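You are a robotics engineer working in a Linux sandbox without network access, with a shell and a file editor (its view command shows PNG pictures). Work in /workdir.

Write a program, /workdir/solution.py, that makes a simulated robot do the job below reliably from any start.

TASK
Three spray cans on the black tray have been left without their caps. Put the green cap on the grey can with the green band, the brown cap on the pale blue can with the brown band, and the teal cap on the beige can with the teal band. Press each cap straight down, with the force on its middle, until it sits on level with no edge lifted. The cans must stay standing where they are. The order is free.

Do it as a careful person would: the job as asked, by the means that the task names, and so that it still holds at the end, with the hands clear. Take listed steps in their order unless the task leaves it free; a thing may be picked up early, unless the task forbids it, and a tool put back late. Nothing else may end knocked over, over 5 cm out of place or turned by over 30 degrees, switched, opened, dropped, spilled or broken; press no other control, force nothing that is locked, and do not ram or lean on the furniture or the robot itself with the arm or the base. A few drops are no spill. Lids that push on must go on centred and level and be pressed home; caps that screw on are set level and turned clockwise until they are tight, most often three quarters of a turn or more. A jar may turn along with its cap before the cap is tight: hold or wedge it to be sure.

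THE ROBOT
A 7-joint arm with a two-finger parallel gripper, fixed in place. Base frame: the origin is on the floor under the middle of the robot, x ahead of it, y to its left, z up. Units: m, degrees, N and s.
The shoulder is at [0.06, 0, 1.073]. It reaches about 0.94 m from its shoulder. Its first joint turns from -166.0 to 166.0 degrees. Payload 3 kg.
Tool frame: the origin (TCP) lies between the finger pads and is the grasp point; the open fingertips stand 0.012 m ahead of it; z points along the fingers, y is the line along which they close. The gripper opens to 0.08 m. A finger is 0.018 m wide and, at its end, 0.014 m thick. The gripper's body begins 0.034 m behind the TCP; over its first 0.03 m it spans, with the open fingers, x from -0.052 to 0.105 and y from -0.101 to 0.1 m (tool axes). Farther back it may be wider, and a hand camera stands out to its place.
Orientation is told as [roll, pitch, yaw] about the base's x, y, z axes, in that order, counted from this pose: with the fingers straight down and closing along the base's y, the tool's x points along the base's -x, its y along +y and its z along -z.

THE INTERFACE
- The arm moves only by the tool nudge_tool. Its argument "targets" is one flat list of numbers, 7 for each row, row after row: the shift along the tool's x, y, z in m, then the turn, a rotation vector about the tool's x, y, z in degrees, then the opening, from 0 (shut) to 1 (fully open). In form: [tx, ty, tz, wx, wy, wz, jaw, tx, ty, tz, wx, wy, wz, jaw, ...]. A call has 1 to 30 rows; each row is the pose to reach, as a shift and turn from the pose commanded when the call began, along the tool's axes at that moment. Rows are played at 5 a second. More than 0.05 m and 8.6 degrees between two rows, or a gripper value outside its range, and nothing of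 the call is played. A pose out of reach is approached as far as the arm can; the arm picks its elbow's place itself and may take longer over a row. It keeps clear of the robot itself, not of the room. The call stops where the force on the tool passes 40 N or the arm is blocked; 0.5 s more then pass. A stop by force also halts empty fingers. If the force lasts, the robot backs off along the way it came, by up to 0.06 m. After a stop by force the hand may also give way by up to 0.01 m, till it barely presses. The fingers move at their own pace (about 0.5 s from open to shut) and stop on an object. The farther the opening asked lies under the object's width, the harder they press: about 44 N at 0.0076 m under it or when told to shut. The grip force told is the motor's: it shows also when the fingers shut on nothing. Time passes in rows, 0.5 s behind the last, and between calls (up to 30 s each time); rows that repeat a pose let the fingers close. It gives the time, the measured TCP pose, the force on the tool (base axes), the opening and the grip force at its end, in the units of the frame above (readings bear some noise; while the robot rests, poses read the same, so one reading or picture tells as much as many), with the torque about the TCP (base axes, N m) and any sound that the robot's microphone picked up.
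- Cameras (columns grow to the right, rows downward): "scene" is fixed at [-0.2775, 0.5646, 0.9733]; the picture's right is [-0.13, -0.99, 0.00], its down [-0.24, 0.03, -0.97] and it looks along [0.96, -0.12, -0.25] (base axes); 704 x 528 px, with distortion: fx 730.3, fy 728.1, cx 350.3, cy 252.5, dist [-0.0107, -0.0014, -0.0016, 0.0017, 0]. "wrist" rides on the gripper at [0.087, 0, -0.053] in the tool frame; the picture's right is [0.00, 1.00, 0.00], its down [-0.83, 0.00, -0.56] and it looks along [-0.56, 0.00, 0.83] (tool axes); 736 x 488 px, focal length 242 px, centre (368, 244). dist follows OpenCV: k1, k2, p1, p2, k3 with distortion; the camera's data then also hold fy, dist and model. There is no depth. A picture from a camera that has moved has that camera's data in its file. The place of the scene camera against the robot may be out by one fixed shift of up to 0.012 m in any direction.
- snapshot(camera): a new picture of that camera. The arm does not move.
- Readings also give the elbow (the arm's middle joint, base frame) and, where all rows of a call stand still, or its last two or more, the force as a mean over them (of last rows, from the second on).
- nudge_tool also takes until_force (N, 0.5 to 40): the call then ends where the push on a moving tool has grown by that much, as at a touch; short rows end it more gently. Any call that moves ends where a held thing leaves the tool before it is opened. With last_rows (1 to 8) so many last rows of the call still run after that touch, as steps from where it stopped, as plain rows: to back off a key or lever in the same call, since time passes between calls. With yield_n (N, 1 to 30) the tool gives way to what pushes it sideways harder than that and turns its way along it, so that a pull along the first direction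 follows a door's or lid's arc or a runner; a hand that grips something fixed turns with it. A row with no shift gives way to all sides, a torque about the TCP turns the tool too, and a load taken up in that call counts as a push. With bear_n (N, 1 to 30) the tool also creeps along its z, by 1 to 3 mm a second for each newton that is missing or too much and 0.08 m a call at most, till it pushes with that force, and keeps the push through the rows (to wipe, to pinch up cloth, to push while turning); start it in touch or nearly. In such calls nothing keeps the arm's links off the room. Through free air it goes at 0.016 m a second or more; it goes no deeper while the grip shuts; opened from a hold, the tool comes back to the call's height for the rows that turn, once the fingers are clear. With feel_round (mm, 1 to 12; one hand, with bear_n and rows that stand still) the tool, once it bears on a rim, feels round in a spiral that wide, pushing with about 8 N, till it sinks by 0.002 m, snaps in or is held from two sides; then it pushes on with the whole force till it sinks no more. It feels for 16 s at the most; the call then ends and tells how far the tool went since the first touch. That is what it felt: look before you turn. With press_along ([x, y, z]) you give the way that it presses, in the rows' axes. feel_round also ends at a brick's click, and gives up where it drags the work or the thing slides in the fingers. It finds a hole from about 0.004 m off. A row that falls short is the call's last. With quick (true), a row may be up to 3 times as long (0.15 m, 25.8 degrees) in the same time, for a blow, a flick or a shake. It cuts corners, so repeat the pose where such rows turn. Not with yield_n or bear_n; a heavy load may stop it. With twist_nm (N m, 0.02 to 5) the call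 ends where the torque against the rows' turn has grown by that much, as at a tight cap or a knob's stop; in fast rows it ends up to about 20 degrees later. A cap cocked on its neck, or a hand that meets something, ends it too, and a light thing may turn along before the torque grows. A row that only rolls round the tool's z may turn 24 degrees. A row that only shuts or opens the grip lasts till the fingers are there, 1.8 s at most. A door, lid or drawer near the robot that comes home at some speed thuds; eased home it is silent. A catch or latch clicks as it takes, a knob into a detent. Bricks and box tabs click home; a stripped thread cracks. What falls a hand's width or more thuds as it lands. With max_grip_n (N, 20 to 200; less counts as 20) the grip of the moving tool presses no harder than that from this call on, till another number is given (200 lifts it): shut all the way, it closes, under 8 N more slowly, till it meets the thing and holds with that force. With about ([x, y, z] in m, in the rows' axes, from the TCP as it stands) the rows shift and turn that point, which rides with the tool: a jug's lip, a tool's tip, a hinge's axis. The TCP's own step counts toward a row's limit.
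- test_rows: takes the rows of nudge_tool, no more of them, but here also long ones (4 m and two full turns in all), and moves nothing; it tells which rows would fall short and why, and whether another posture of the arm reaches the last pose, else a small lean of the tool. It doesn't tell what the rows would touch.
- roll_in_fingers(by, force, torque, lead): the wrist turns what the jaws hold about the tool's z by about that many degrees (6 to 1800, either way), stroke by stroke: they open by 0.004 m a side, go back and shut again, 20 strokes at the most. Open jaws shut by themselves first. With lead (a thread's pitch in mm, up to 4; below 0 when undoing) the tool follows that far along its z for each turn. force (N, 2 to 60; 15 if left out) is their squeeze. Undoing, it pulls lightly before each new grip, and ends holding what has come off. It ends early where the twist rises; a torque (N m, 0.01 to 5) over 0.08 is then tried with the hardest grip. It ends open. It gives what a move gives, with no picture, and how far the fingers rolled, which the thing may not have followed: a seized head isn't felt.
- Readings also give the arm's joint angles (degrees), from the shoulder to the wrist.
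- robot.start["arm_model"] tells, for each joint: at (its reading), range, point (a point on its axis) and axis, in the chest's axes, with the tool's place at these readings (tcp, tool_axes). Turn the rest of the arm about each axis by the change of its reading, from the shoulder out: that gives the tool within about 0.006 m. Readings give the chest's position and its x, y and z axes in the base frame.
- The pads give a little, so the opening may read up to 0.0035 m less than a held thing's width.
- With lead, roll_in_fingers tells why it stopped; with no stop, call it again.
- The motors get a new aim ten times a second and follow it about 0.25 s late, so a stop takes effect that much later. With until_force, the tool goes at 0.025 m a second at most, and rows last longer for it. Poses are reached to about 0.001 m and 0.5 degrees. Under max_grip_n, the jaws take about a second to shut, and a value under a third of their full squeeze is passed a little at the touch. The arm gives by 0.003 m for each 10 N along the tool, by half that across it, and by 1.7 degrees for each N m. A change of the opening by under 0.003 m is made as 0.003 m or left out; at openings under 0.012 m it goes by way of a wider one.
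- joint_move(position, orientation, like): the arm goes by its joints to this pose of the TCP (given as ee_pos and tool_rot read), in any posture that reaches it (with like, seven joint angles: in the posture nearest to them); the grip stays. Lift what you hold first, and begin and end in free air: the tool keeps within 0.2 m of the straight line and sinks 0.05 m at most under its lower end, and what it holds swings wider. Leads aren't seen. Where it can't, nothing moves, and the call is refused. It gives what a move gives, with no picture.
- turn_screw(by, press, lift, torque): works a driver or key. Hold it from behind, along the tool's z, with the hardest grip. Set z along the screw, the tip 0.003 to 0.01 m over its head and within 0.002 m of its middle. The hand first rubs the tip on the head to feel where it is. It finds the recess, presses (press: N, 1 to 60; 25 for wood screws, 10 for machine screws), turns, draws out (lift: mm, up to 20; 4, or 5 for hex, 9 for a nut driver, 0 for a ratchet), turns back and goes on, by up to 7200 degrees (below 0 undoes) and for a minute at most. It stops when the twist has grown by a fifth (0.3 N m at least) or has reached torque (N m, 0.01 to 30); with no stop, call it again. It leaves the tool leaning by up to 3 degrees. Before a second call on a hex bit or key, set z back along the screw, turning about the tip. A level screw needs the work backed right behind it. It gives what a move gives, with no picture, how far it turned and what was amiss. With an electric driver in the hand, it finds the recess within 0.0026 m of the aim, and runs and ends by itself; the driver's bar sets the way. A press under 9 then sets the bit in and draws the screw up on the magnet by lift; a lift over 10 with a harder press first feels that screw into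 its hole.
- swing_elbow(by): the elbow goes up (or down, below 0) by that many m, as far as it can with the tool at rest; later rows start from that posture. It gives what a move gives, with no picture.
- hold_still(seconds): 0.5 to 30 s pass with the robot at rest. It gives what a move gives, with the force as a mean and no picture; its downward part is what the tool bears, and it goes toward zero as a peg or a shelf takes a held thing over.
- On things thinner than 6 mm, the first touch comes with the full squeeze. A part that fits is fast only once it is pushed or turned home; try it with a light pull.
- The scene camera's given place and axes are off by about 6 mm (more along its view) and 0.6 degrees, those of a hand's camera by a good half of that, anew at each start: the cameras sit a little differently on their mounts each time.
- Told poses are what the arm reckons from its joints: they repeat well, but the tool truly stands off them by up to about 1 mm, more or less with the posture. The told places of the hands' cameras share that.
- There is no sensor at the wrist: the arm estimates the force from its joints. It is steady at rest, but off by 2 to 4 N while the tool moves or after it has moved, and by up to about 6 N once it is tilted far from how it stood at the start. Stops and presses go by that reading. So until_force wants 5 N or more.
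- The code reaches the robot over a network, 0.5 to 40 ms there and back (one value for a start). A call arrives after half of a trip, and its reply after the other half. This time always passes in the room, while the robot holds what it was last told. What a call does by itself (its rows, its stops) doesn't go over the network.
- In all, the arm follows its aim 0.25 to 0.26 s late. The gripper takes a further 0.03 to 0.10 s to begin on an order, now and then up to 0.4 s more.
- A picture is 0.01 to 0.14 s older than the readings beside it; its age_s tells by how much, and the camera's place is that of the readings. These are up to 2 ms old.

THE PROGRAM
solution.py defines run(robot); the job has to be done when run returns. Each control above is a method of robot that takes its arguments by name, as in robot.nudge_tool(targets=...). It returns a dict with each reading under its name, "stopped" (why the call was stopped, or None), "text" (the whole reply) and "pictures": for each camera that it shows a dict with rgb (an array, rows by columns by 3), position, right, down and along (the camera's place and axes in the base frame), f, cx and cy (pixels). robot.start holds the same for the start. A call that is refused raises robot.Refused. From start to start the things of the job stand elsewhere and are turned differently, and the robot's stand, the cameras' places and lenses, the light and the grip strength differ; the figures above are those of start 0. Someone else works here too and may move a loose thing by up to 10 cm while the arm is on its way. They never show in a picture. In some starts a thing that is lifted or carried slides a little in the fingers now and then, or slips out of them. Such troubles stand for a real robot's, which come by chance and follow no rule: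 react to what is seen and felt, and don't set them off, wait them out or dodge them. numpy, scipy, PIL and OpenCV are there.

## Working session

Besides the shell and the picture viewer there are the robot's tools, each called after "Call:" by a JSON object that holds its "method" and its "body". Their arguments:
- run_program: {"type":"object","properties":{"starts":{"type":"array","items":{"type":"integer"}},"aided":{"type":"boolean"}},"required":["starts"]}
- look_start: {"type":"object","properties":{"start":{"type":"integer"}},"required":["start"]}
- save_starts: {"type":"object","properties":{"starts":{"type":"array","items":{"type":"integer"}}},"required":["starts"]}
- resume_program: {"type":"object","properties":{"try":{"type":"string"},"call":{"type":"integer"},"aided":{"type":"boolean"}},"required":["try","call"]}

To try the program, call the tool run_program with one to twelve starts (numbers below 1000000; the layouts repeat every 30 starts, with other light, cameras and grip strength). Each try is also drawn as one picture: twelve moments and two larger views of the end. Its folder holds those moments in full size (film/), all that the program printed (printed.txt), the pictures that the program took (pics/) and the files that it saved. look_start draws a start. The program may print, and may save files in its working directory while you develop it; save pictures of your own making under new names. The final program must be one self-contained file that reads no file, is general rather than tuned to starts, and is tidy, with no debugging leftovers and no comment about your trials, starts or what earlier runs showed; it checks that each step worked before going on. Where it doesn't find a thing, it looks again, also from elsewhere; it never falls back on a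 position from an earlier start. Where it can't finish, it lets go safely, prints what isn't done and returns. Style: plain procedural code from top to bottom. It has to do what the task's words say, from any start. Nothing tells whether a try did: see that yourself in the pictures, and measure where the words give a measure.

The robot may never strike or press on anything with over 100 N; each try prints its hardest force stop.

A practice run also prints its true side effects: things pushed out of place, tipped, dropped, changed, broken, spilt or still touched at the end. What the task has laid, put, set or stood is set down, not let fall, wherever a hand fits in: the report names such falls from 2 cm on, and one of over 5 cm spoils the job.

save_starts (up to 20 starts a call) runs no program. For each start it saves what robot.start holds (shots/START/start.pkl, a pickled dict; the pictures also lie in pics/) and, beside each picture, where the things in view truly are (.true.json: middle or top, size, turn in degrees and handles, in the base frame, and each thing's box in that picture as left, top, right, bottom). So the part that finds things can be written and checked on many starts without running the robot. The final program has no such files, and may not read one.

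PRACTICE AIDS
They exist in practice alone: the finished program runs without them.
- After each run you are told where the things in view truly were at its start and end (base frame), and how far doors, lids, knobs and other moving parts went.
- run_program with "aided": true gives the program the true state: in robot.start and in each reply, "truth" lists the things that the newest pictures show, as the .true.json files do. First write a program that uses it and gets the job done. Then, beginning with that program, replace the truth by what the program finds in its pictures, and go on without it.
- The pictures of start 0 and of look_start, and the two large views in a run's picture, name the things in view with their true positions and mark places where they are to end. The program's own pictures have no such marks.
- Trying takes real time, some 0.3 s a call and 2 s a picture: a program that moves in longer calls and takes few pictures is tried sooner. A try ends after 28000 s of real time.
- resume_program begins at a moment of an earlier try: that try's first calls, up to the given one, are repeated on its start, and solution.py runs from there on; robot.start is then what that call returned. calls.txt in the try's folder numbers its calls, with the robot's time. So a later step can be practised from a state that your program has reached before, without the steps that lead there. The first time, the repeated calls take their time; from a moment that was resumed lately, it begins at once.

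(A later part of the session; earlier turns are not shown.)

View /tmp/scene0.png

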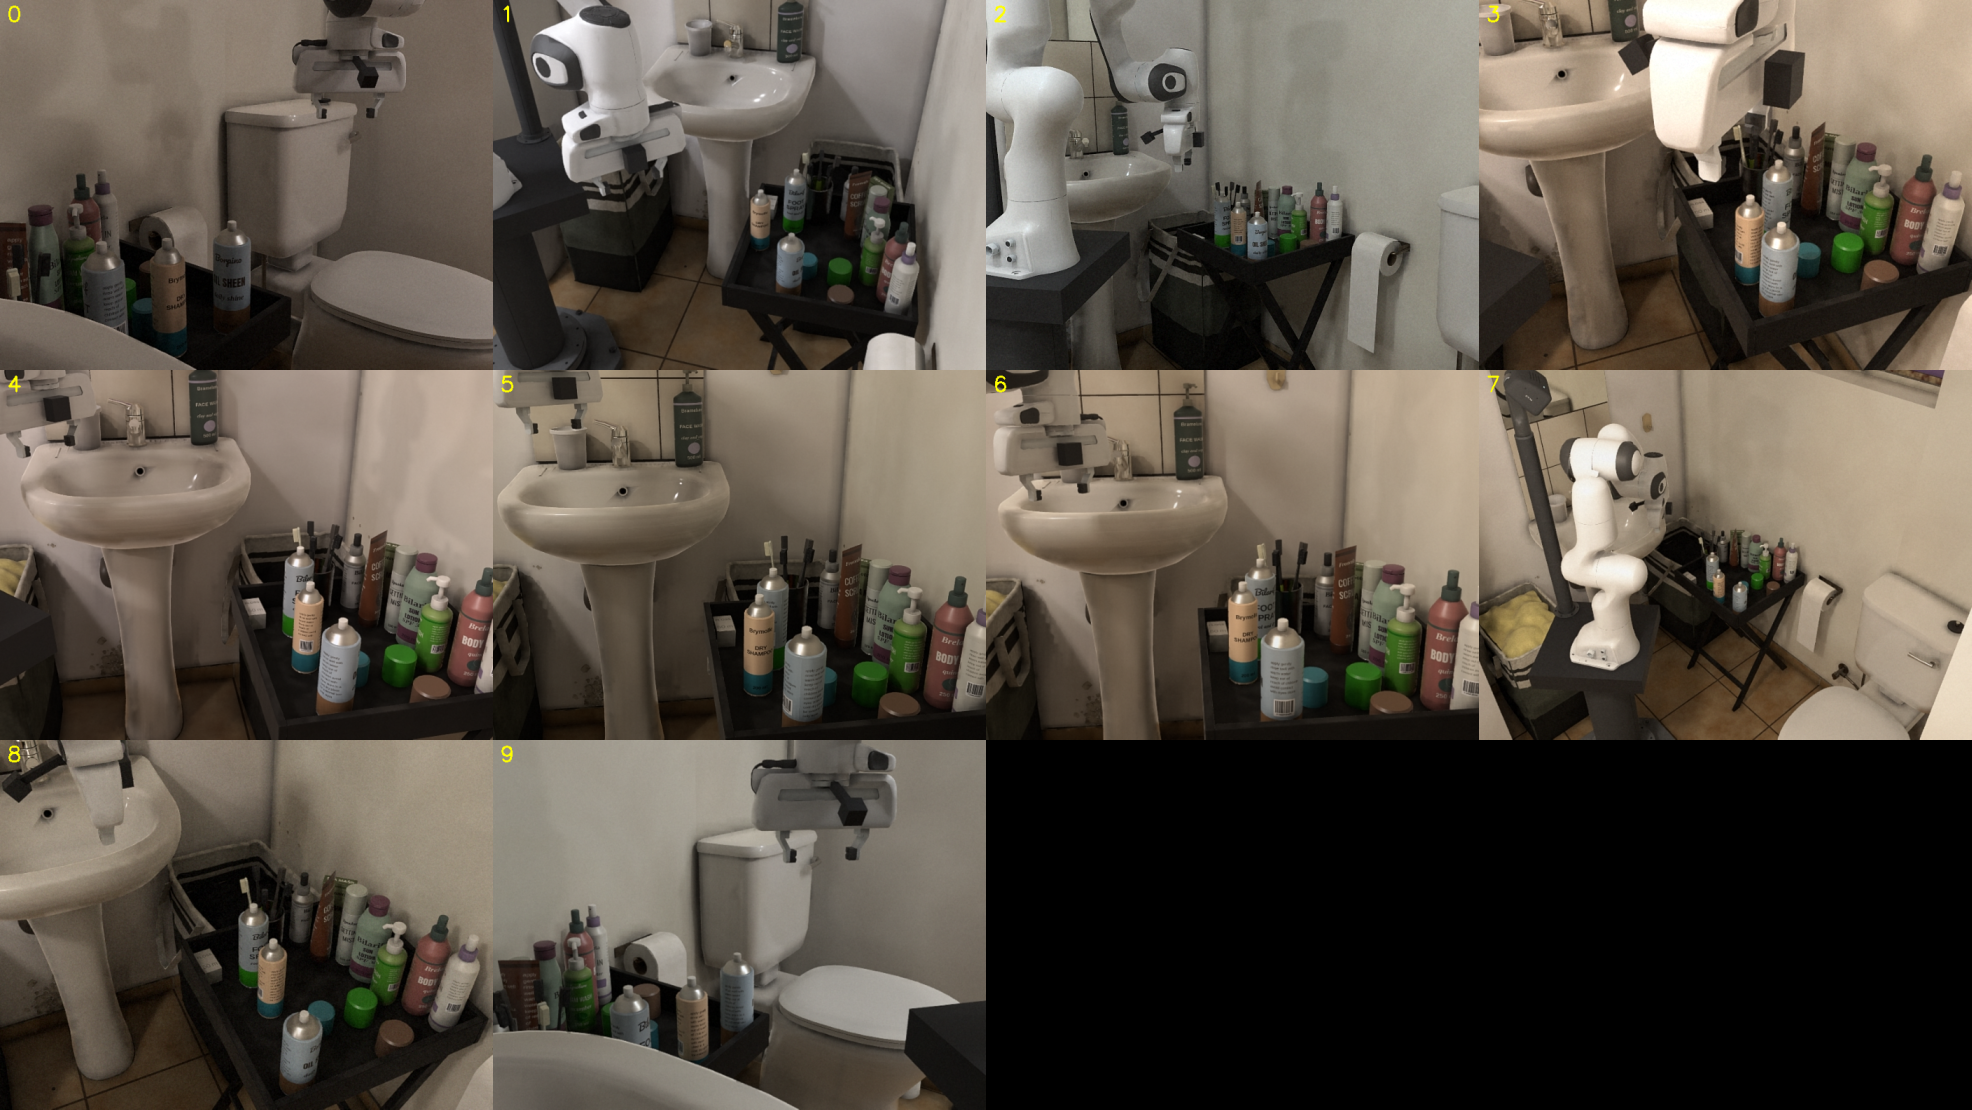

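View /tmp/scene10.png

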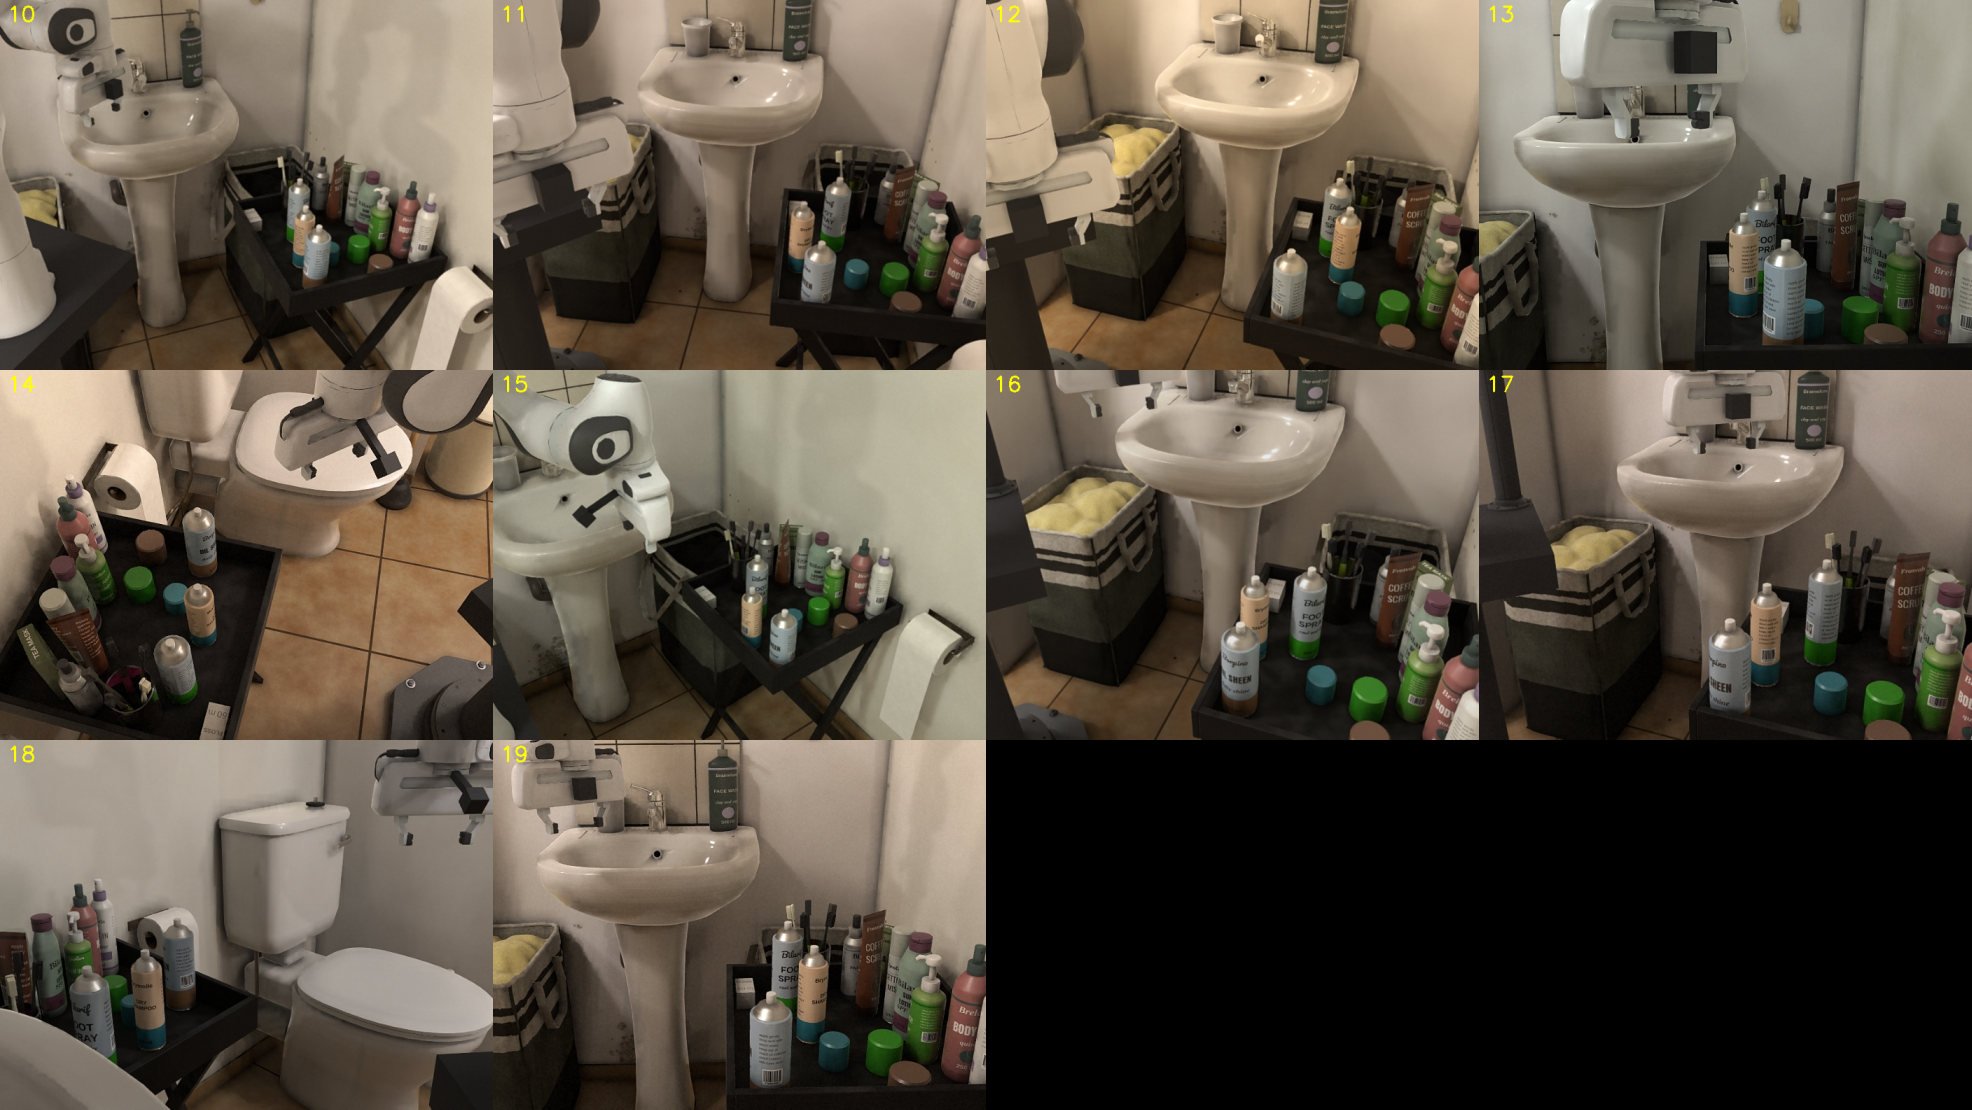

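View /tmp/wrist0.png

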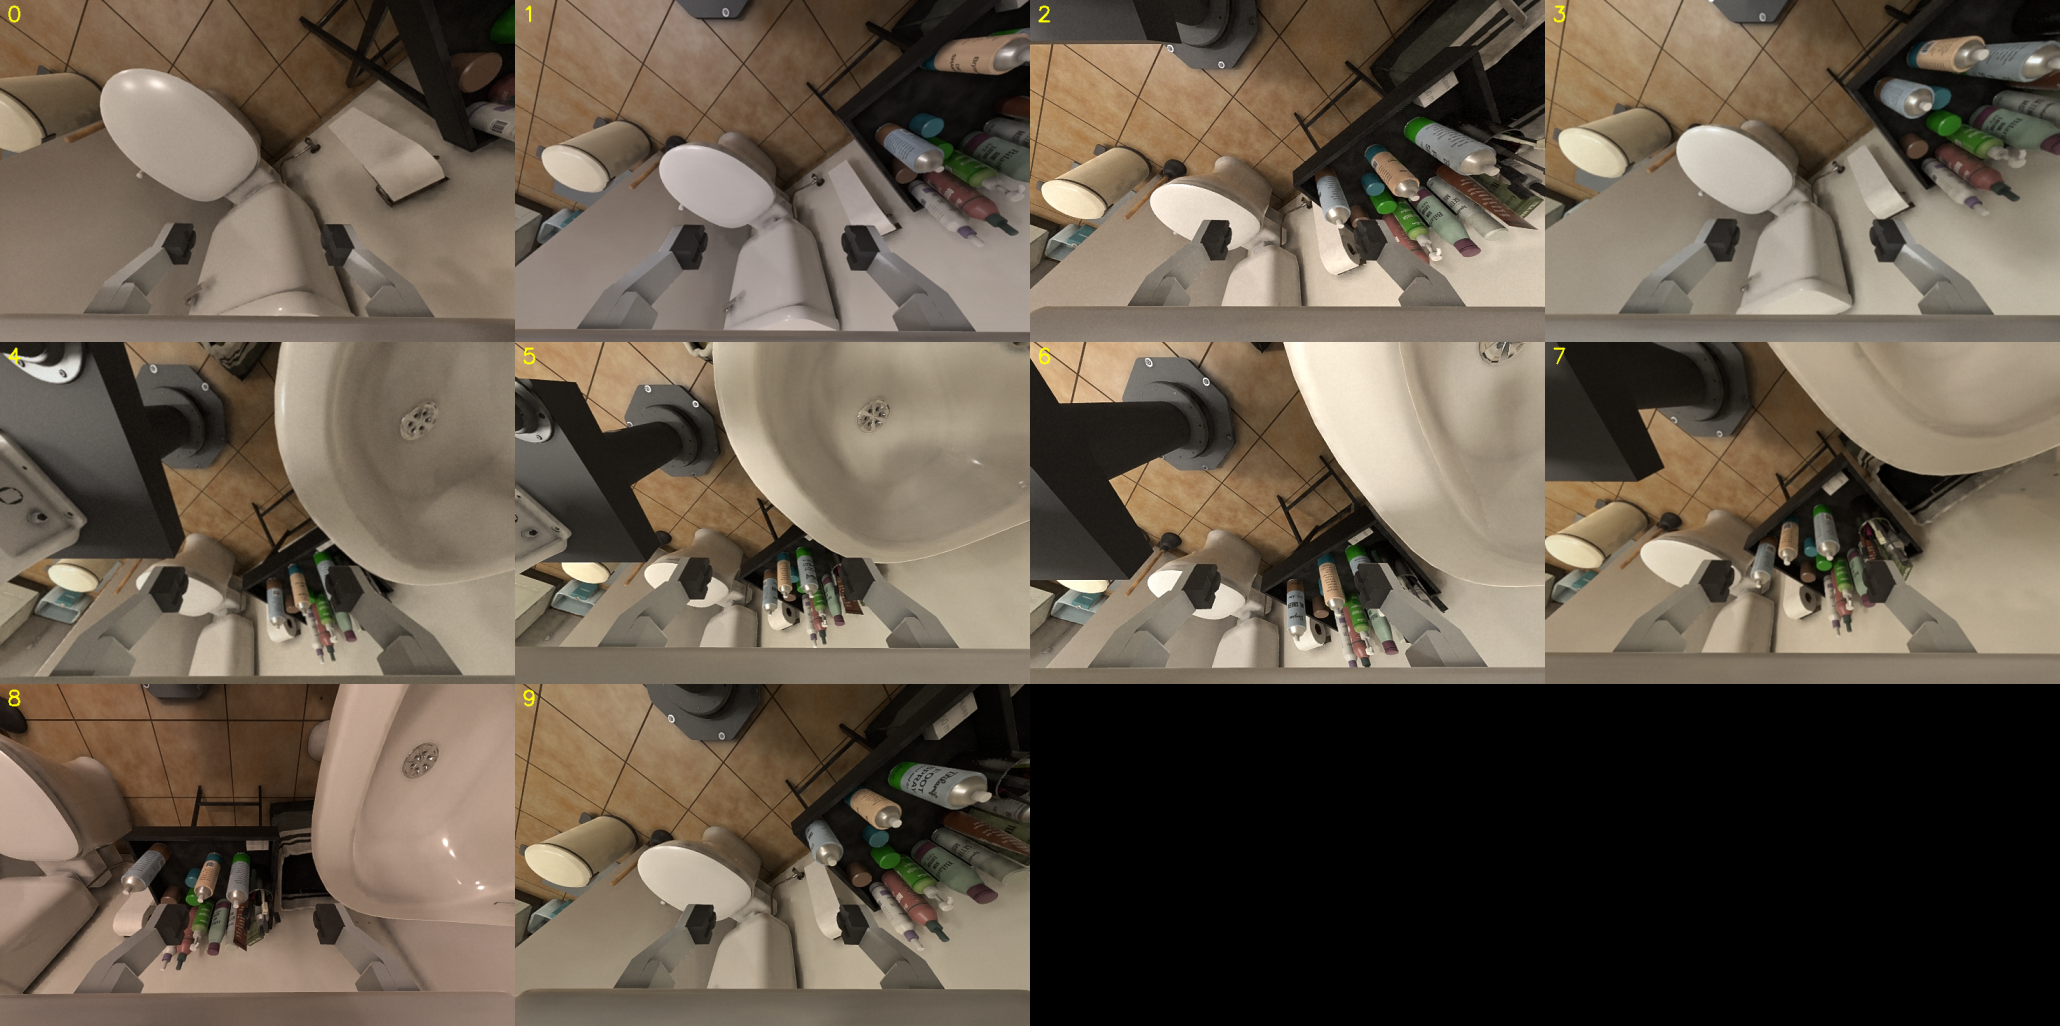

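```bash
cd /workdir; python3 - <<'E'
import pickle,json,collections
names=collections.Counter()
for s in range(30):
    d=pickle.load(open(f'shots/{s}/start.pkl','rb'))
    T={}
    for c in ('scene','wrist'):
        for x in json.load(open(f'shots/{s}/pics/000_{c}.true.json'))['things']: T[x['name']]=x
    names.update(T.keys())
    print(s,d['ee_pos'],d['joint angles'])
    if s>=20 or s in (14,8):
        for n,x in T.items():
            if ('can' in n and 'button' not in n) or s in(14,8): print('    ',n,x['centre'],x.get('size'),x.get('foot_top_z'),x.get('yaw'))
print(names)
E
python3 - <<'E'
import cv2,pickle,numpy as np
ims=[]
for s in range(20,30):
    d=pickle.load(open(f'/workdir/shots/{s}/start.pkl','rb'))
    im=d['pictures']['scene']['rgb'][:,:,::-1].copy()
    cv2.putText(im,str(s),(10,30),0,1,(0,255,255),2)
    ims.append(cv2.resize(im,None,fx=.7,fy=.7,interpolation=cv2.INTER_AREA))
ims+= [ims[0]*0]*2
cv2.imwrite(f'/tmp/scene20.png',np.vstack([np.hstack(ims[i:i+4]) for i in (0,4,8)]))
for s in (14,3):
    d=pickle.load(open(f'/workdir/shots/{s}/start.pkl','rb'))
    cv2.imwrite(f'/tmp/s{s}.png',cv2.resize(d['pictures']['scene']['rgb'][:,:,::-1],None,fx=2,fy=2,interpolation=cv2.INTER_CUBIC))
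E
```

```text
0 [0.6216, 0.2536, 0.8709] [24.2, 27.0, 0.1, 112.6, -0.1, 40.5, 24.4]
1 [0.4481, 0.2494, 0.9352] [31.7, -2.2, 1.0, 143.8, 0.2, 38.3, 32.6]
2 [0.2658, 0.3526, 0.8871] [59.7, -3.0, 0.0, 154.8, 0.0, 28.3, 59.7]
3 [0.4295, 0.2259, 0.9697] [31.3, -10.9, 0.1, 147.5, 0.1, 43.4, 31.5]
4 [-0.024, 0.3827, 0.9256] [55.7, -17.5, 49.9, 156.0, 22.2, 37.6, 86.4]
5 [-0.0914, 0.5334, 0.9626] [128.0, 9.5, -22.5, 124.4, 4.9, 46.8, 102.4]
6 [-0.008, 0.485, 0.8653] [122.4, 12.2, -23.4, 139.4, 9.8, 29.7, 91.0]
7 [0.1366, 0.4724, 0.9337] [79.8, 0.5, 1.0, 140.7, 0.0, 38.8, 80.7]
8 [0.4557, 0.3258, 0.9391] [38.8, 4.9, 0.7, 133.9, -0.1, 41.2, 39.6]
     foot spray can [0.677, 0.283, 0.649] [0.052, 0.052, 0.167] [0.566, 0.733] 20.0
     sheen spray can [0.643, 0.045, 0.644] [0.055, 0.055, 0.157] [0.566, 0.723] 39.0
     dry shampoo can [0.673, 0.2, 0.643] [0.046, 0.046, 0.154] [0.566, 0.72] 138.0
     foot spray can button [0.677, 0.283, 0.74] None None None
     dry shampoo can button [0.673, 0.2, 0.727] None None None
     toothbrush [0.754, 0.348, 0.664] [0.011, 0.016, 0.186] [0.571, 0.757] 112.0
     dental floss box [0.603, 0.332, 0.583] [0.035, 0.06, 0.035] [0.566, 0.601] 2.0
     sheen spray can button [0.643, 0.045, 0.73] None None None
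     face mist bottle spray button [0.812, 0.345, 0.724] None None None
     toothbrush mug [0.728, 0.338, 0.622] [0.072, 0.07, 0.112] [0.566, 0.678] 0.0
9 [0.3195, 0.2824, 0.916] [47.4, -11.8, 0.0, 158.7, 0.0, 33.0, 47.5]
10 [-0.0436, 0.408, 0.9348] [44.7, -16.7, 61.9, 150.4, 23.2, 40.0, 87.4]
11 [0.4913, 0.0458, 0.9687] [5.3, -10.7, 0.8, 147.4, 0.2, 43.3, 5.9]
12 [0.4482, 0.1041, 0.9047] [14.9, -6.9, 0.1, 155.6, 0.0, 31.3, 15.0]
13 [0.4728, 0.2998, 0.9093] [35.0, 8.1, 1.0, 135.1, -0.2, 36.8, 36.2]
14 [0.3988, 0.3167, 0.8656] [41.9, 7.9, 1.2, 144.5, -0.4, 27.6, 43.4]
     foot spray can [0.314, 0.643, 0.649] [0.052, 0.052, 0.167] [0.566, 0.733] 65.0
     sheen spray can [0.516, 0.495, 0.644] [0.055, 0.055, 0.157] [0.566, 0.723] -61.0
     dry shampoo can [0.383, 0.565, 0.643] [0.046, 0.046, 0.154] [0.566, 0.72] -35.0
     sheen spray can button [0.516, 0.495, 0.73] None None None
     dry shampoo can button [0.383, 0.565, 0.727] None None None
     foot spray can button [0.314, 0.643, 0.74] None None None
     dry shampoo can cap [0.463, 0.576, 0.588] [0.046, 0.046, 0.045] [0.566, 0.611] 45.0
     sheen spray can cap [0.59, 0.568, 0.592] [0.055, 0.055, 0.052] [0.566, 0.618] 45.0
     foam cleanser bottle pump [0.552, 0.686, 0.731] None None None
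     foot spray can cap [0.523, 0.622, 0.592] [0.052, 0.052, 0.052] [0.566, 0.618] 45.0
     toothbrush [0.339, 0.716, 0.664] [0.011, 0.016, 0.186] [0.571, 0.757] 85.0
     body oil spray spray button [0.617, 0.686, 0.764] None None None
     sun lotion bottle flip lid [0.514, 0.729, 0.747] None None None
     leave-in spray spray button [0.664, 0.659, 0.759] None None None
15 [0.4342, 0.1329, 0.9348] [19.6, -12.4, 0.0, 155.5, 0.0, 36.9, 19.6]
16 [0.0711, 0.4086, 0.9541] [68.5, -14.0, 20.7, 152.6, 7.6, 40.7, 83.1]
17 [0.2412, 0.4949, 0.9151] [69.6, 9.8, 0.3, 131.6, -0.1, 38.7, 70.0]
18 [0.4826, 0.0968, 0.8983] [12.8, -1.2, 0.1, 149.9, 0.0, 31.3, 12.9]
19 [0.0177, 0.4825, 0.9056] [106.0, 5.1, -10.8, 140.3, 1.6, 34.8, 93.9]
20 [0.4257, 0.1157, 0.9441] [17.3, -16.1, 0.3, 157.5, 0.2, 38.7, 17.5]
     foot spray can [0.278, 0.678, 0.649] [0.052, 0.052, 0.167] [0.566, 0.733] 65.0
     sheen spray can [0.465, 0.536, 0.644] [0.055, 0.055, 0.157] [0.566, 0.723] 115.0
     dry shampoo can [0.31, 0.568, 0.643] [0.046, 0.046, 0.154] [0.566, 0.72] -107.0
21 [0.4688, 0.1249, 0.927] [17.0, -6.4, 0.0, 150.4, 0.0, 36.0, 17.0]
     foot spray can [0.314, 0.643, 0.649] [0.052, 0.052, 0.167] [0.566, 0.733] 65.0
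     sheen spray can [0.439, 0.481, 0.644] [0.055, 0.055, 0.157] [0.566, 0.723] -2.0
     dry shampoo can [0.347, 0.527, 0.643] [0.046, 0.046, 0.154] [0.566, 0.72] 91.0
22 [0.3509, 0.338, 0.894] [48.3, 1.2, 1.0, 147.8, 0.0, 31.0, 49.3]
     foot spray can [0.338, 0.594, 0.649] [0.052, 0.052, 0.167] [0.566, 0.733] -166.0
     sheen spray can [0.412, 0.387, 0.644] [0.055, 0.055, 0.157] [0.566, 0.723] 171.0
     dry shampoo can [0.348, 0.477, 0.643] [0.046, 0.046, 0.154] [0.566, 0.72] -2.0
     dry shampoo can cap [0.428, 0.541, 0.588] [0.046, 0.046, 0.045] [0.566, 0.611] 45.0
     sheen spray can cap [0.554, 0.533, 0.592] [0.055, 0.055, 0.052] [0.566, 0.618] 45.0
     foot spray can cap [0.488, 0.587, 0.592] [0.052, 0.052, 0.052] [0.566, 0.618] 45.0
23 [0.5172, 0.2133, 0.9585] [23.4, 1.7, 1.6, 134.6, -0.1, 43.7, 25.0]
     foot spray can [0.709, 0.181, 0.649] [0.052, 0.052, 0.167] [0.566, 0.733] 169.0
     sheen spray can [0.693, 0.014, 0.644] [0.055, 0.055, 0.157] [0.566, 0.723] -69.0
     dry shampoo can [0.682, 0.1, 0.643] [0.046, 0.046, 0.154] [0.566, 0.72] -111.0
24 [0.2159, 0.3753, 0.9163] [66.6, -8.1, 0.9, 154.5, 0.2, 33.6, 67.3]
     foot spray can [0.279, 0.608, 0.649] [0.052, 0.052, 0.167] [0.566, 0.733] 65.0
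     sheen spray can [0.397, 0.405, 0.644] [0.055, 0.055, 0.157] [0.566, 0.723] 47.0
     dry shampoo can [0.327, 0.535, 0.643] [0.046, 0.046, 0.154] [0.566, 0.72] -134.0
     dry shampoo can cap [0.428, 0.541, 0.588] [0.046, 0.046, 0.045] [0.566, 0.611] 45.0
25 [0.0976, 0.4752, 0.875] [85.6, 8.1, -0.1, 142.1, 0.0, 29.8, 85.4]
     foot spray can [0.397, 0.6, 0.649] [0.052, 0.052, 0.167] [0.566, 0.733] -101.0
     sheen spray can [0.477, 0.392, 0.644] [0.055, 0.055, 0.157] [0.566, 0.723] 35.0
     dry shampoo can [0.431, 0.492, 0.643] [0.046, 0.046, 0.154] [0.566, 0.72] 176.0
26 [0.4551, -0.1661, 0.9158] [19.6, -6.2, -43.4, 150.3, -7.5, 34.5, -17.4]
     foot spray can [0.655, 0.182, 0.649] [0.052, 0.052, 0.167] [0.566, 0.733] -172.0
     sheen spray can [0.648, 0.005, 0.644] [0.055, 0.055, 0.157] [0.566, 0.723] 12.0
     dry shampoo can [0.559, 0.099, 0.643] [0.046, 0.046, 0.154] [0.566, 0.72] 21.0
27 [0.0276, 0.5089, 0.9225] [105.5, 6.6, -11.8, 134.9, 2.2, 38.5, 92.1]
     foot spray can [0.327, 0.599, 0.649] [0.052, 0.052, 0.167] [0.566, 0.733] 81.0
     sheen spray can [0.413, 0.447, 0.644] [0.055, 0.055, 0.157] [0.566, 0.723] -53.0
     dry shampoo can [0.368, 0.52, 0.643] [0.046, 0.046, 0.154] [0.566, 0.72] -89.0
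28 [0.38, 0.3846, 0.9] [49.0, 7.9, 1.3, 137.2, -0.3, 34.9, 50.5]
     foot spray can [0.334, 0.527, 0.649] [0.052, 0.052, 0.167] [0.566, 0.733] -170.0
     sheen spray can [0.533, 0.454, 0.644] [0.055, 0.055, 0.157] [0.566, 0.723] -68.0
     dry shampoo can [0.422, 0.486, 0.643] [0.046, 0.046, 0.154] [0.566, 0.72] 3.0
     dry shampoo can cap [0.499, 0.541, 0.588] [0.046, 0.046, 0.045] [0.566, 0.611] 45.0
     setting spray can cap [0.505, 0.726, 0.719] [0.04, 0.04, 0.045] [0.696, 0.741] 5.0
29 [0.4645, 0.3128, 0.9373] [36.9, 4.9, 0.8, 134.2, -0.1, 40.9, 37.8]
     foot spray can [0.376, 0.689, 0.649] [0.052, 0.052, 0.167] [0.566, 0.733] 13.0
     sheen spray can [0.449, 0.527, 0.644] [0.055, 0.055, 0.157] [0.566, 0.723] 145.0
     dry shampoo can [0.341, 0.612, 0.643] [0.046, 0.046, 0.154] [0.566, 0.72] -20.0
Counter({'foot spray can': 30, 'sheen spray can': 30, 'dry shampoo can': 30, 'sheen spray can button': 23, 'dry shampoo can button': 21, 'foot spray can button': 20, 'toothbrush': 13, 'dental floss box': 12, 'dry shampoo can cap': 7, 'basin tap lever': 6, 'face mist bottle spray button': 6, 'toothbrush mug': 6, 'rinsing cup': 5, 'basin tap heat collar': 5, 'sun lotion bottle flip lid': 5, 'sheen spray can cap': 4, 'foam cleanser bottle pump': 4, 'setting spray can cap': 3, 'leave-in spray spray button': 3, 'body oil spray spray button': 3, 'foot spray can cap': 3, 'cistern lid': 1, 'toilet roll': 1, 'flush lever': 1, 'face wash bottle': 1, 'face wash bottle pump': 1, 'face mist bottle': 1})
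```

View /tmp/scene20.png

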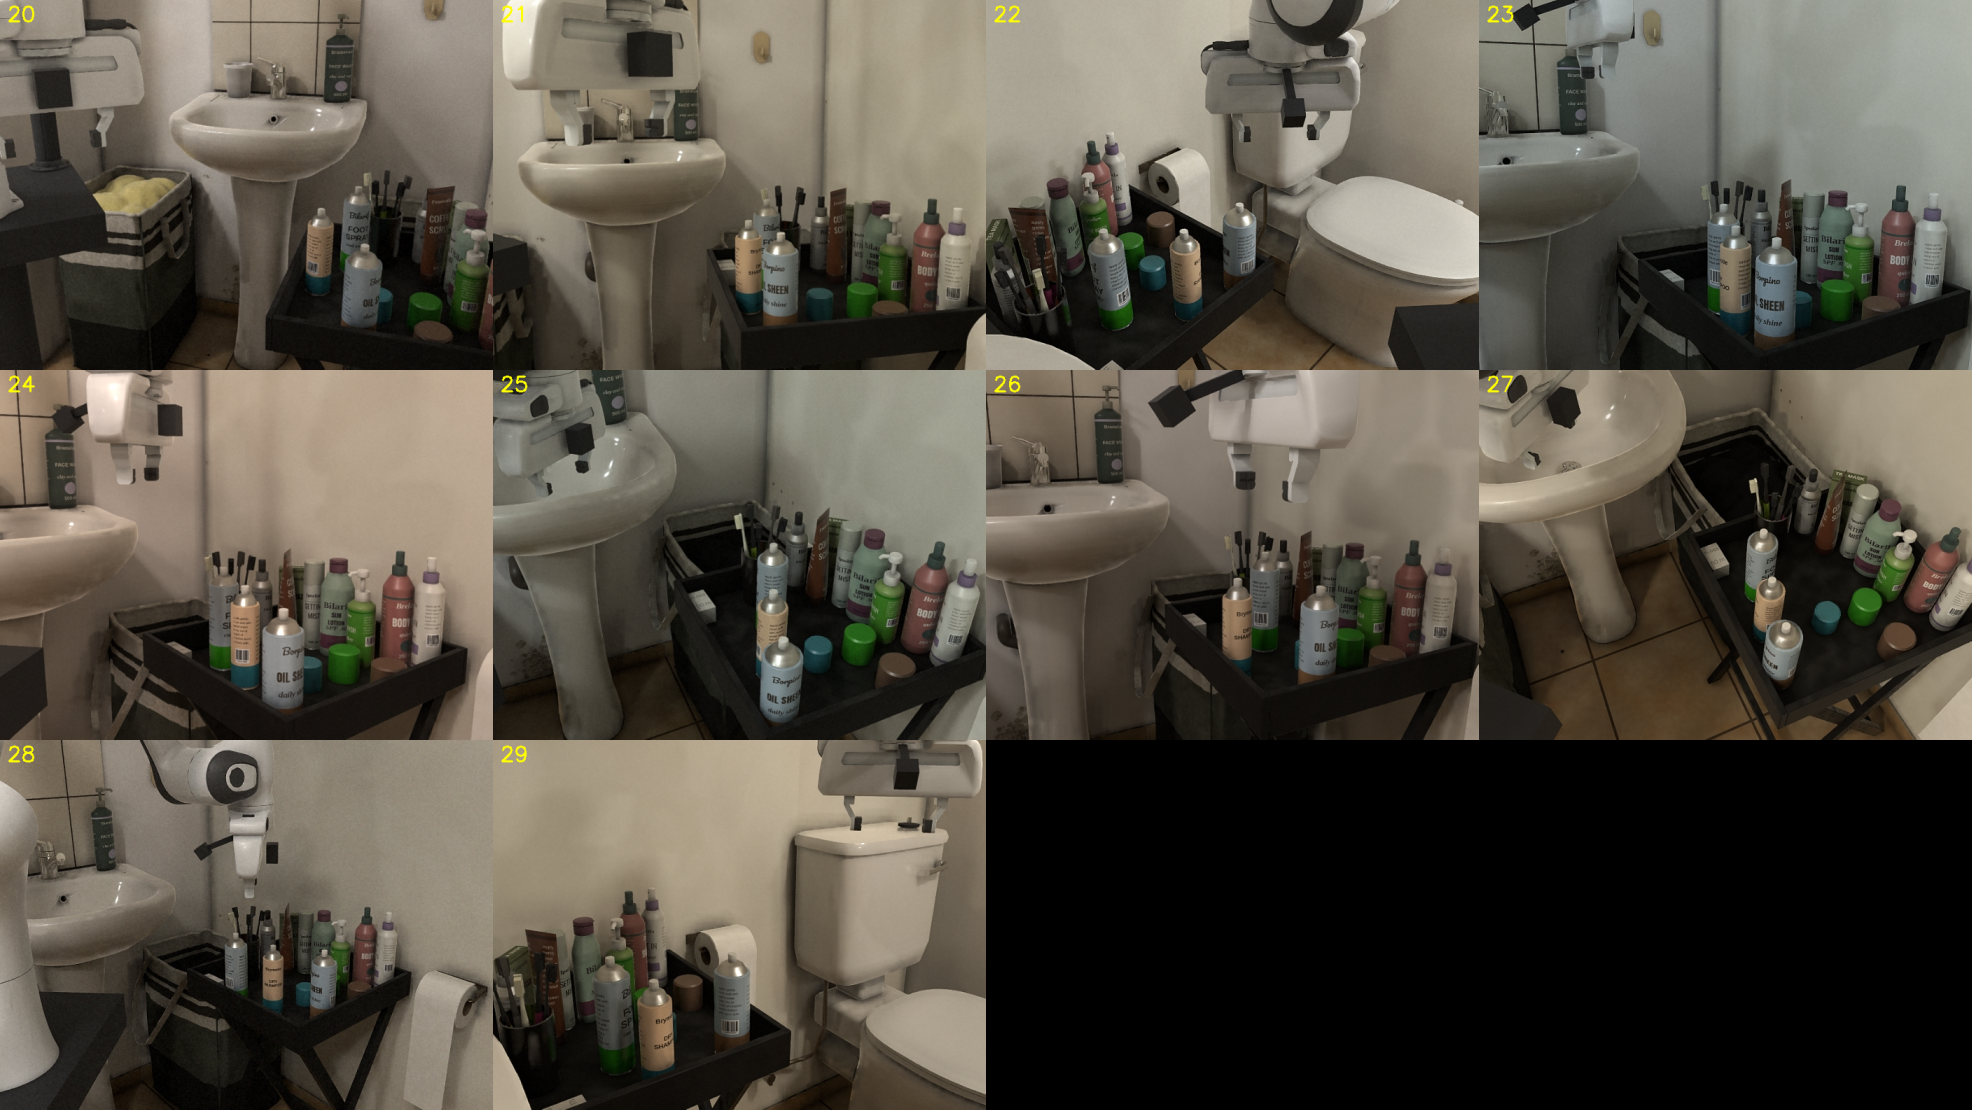

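View /tmp/s14.png

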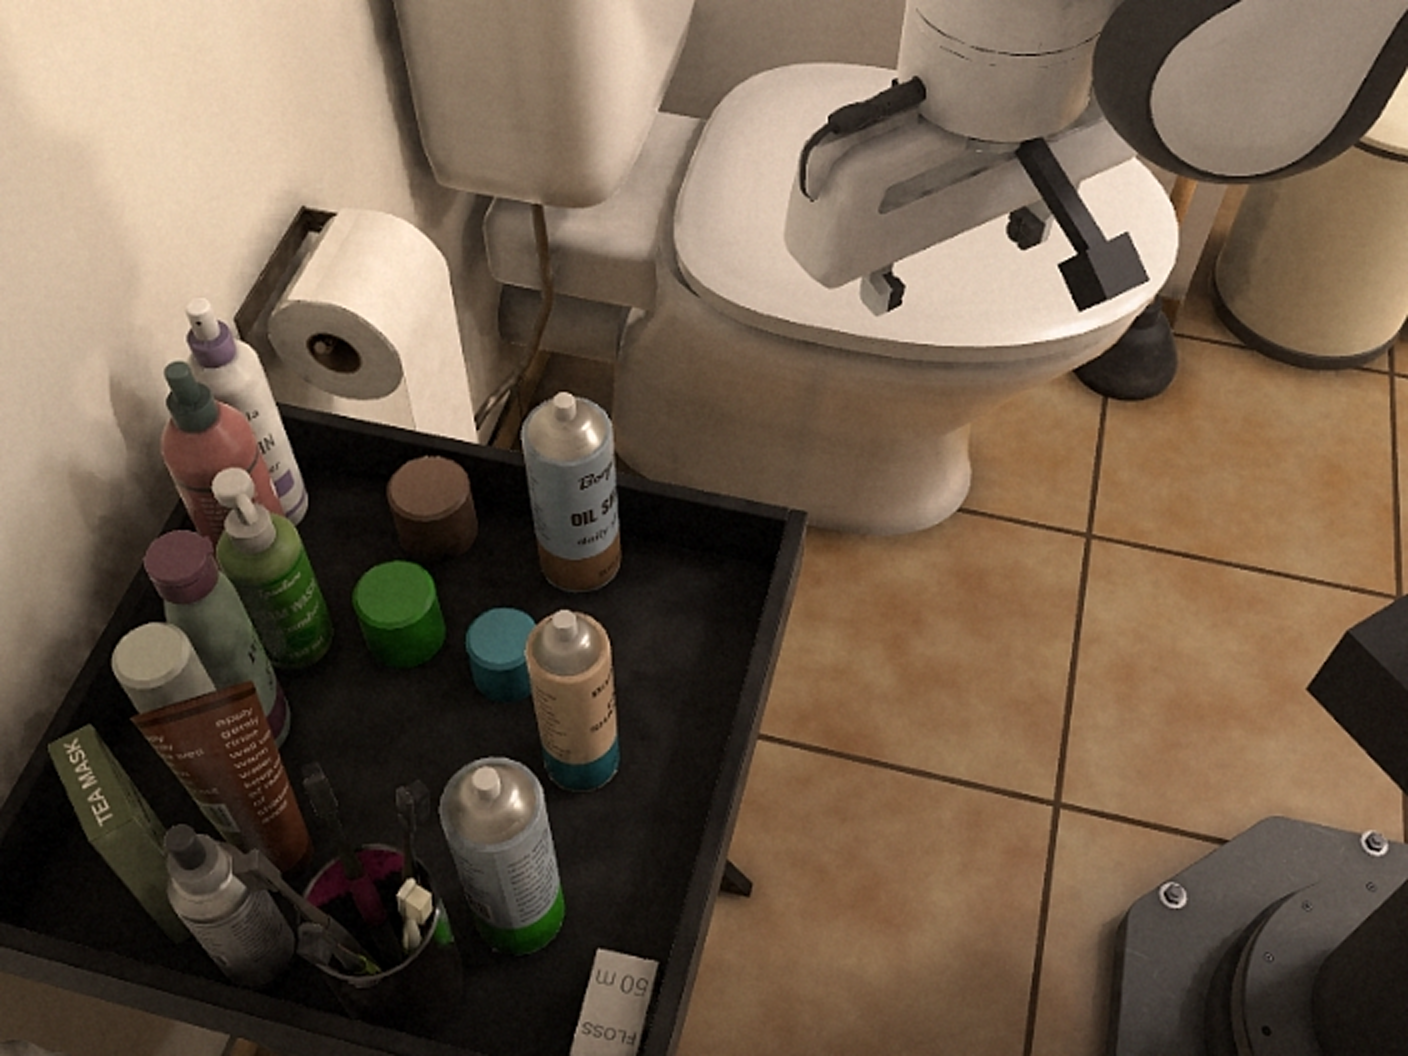

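View /tmp/s3.png

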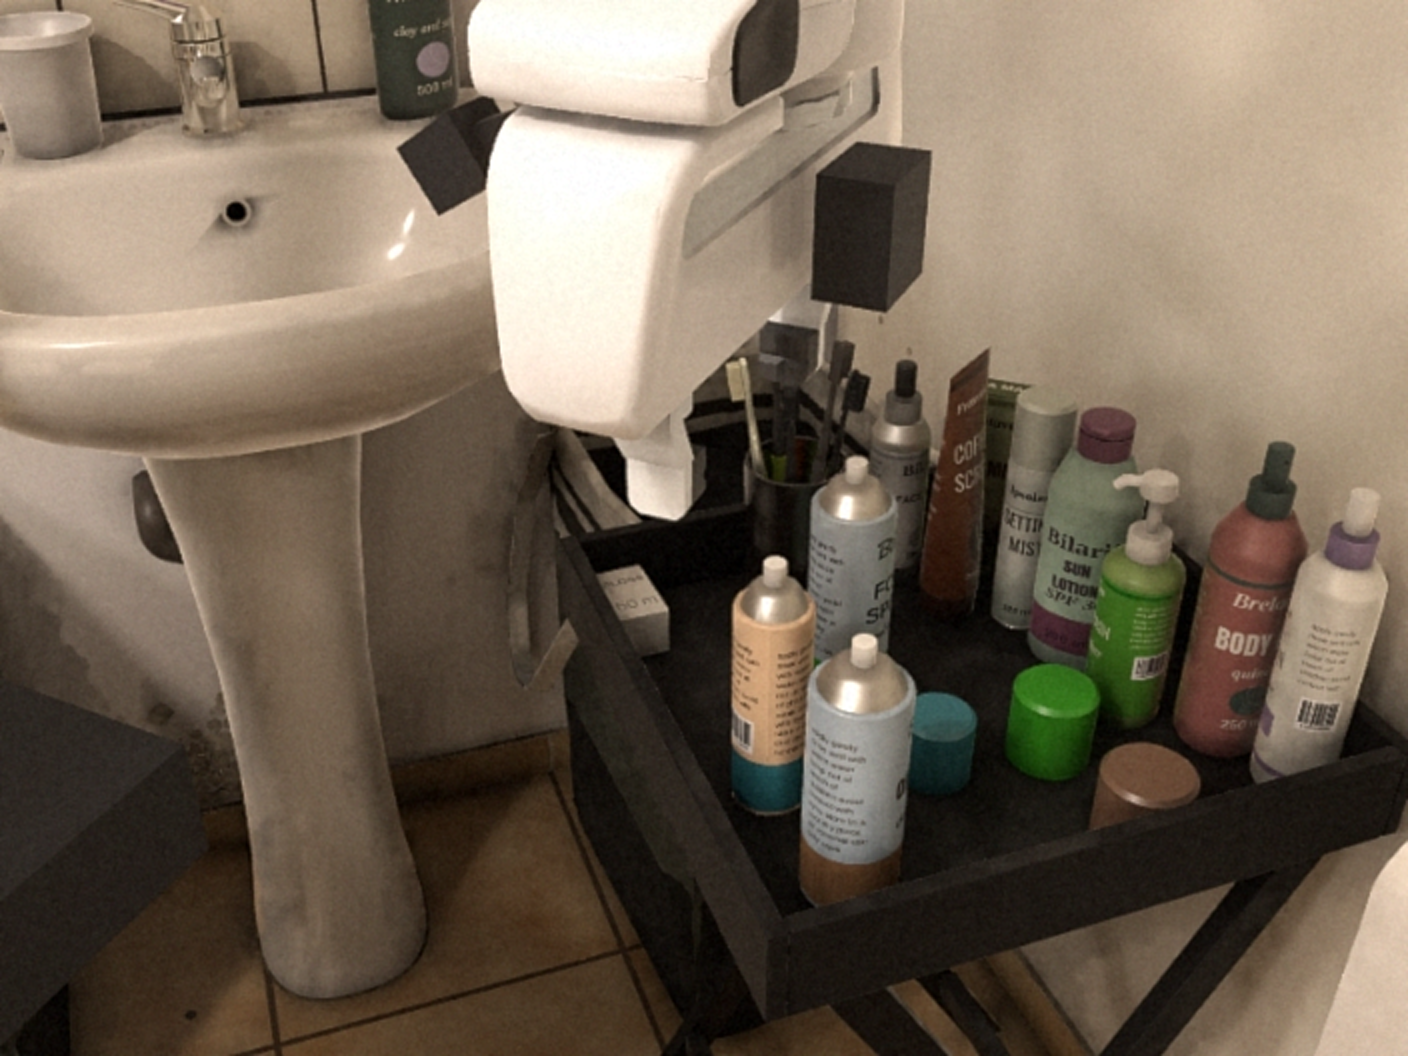

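```bash
cd /workdir; mkdir -p dev; cat > solution.py <<'E'
import numpy as np, pickle, time
from scipy.spatial.transform import Rotation as Rot
R0=np.diag([-1.,1,-1])
def run(robot):
    st=[robot.start]; log=[]
    def pose():
        r=st[0]; return np.array(r['ee_pos']), Rot.from_euler('xyz',r['tool_rot'],degrees=True).as_matrix()@R0
    def go(p,R,jaw=1):
        p0,Ra=pose()
        d=Ra.T@(p-p0); w=Rot.from_matrix(Ra.T@R).as_rotvec(degrees=True)
        n=int(max(np.linalg.norm(d)/.04,np.linalg.norm(w)/8))+1
        rows=[]
        for k in range(1,n+1): rows+=[*(d*k/n),*(w*k/n),jaw]
        rows+=rows[-7:]
        r=robot.nudge_tool(targets=[float(x) for x in rows]); st[0]=r
        print(np.round(p,4),r['ee_pos'],r['tool_rot'],r['joint angles'],r['stopped'],list(r.get('pictures',{})),r['time_s'])
        log.append(r)
        return r
    T={t['name']:t for t in robot.start['truth']}
    c=np.mean([T[n]['centre'] for n in('foot spray can','sheen spray can','dry shampoo can')],0)
    a=45 if c[1]>.35 else 0
    u=np.array([np.cos(np.radians(a)),np.sin(np.radians(a)),0]); v=np.array([-u[1],u[0],0])
    c=c+.07*u-.04*v
    def ori(yaw,pitch): return Rot.from_euler('ZY',[yaw,pitch],degrees=True).as_matrix()@R0
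    p0,R=pose(); go(np.array([p0[0],p0[1],.98]),R)
    for du,dv,z,yaw,pitch in [(0,0,.95,0,25),(0,0,.85,0,25),(.05,0,.83,0,0),(.05,.12,.85,0,20),(.05,-.12,.85,0,20),(.13,0,.84,0,10),(0,-.05,.83,-60,10),(0,.05,.83,60,10),(-.04,0,.83,0,10)]:
        p=c+du*u+dv*v; p[2]=z
        r=go(p,ori(a+yaw,pitch))
        if 'wrist' not in r.get('pictures',{}): log.append(robot.snapshot(camera='wrist'))
    print(r['text']); print(r.keys())
    pickle.dump(log,open('log.pkl','wb'))
E
```

```text
(no output)
```

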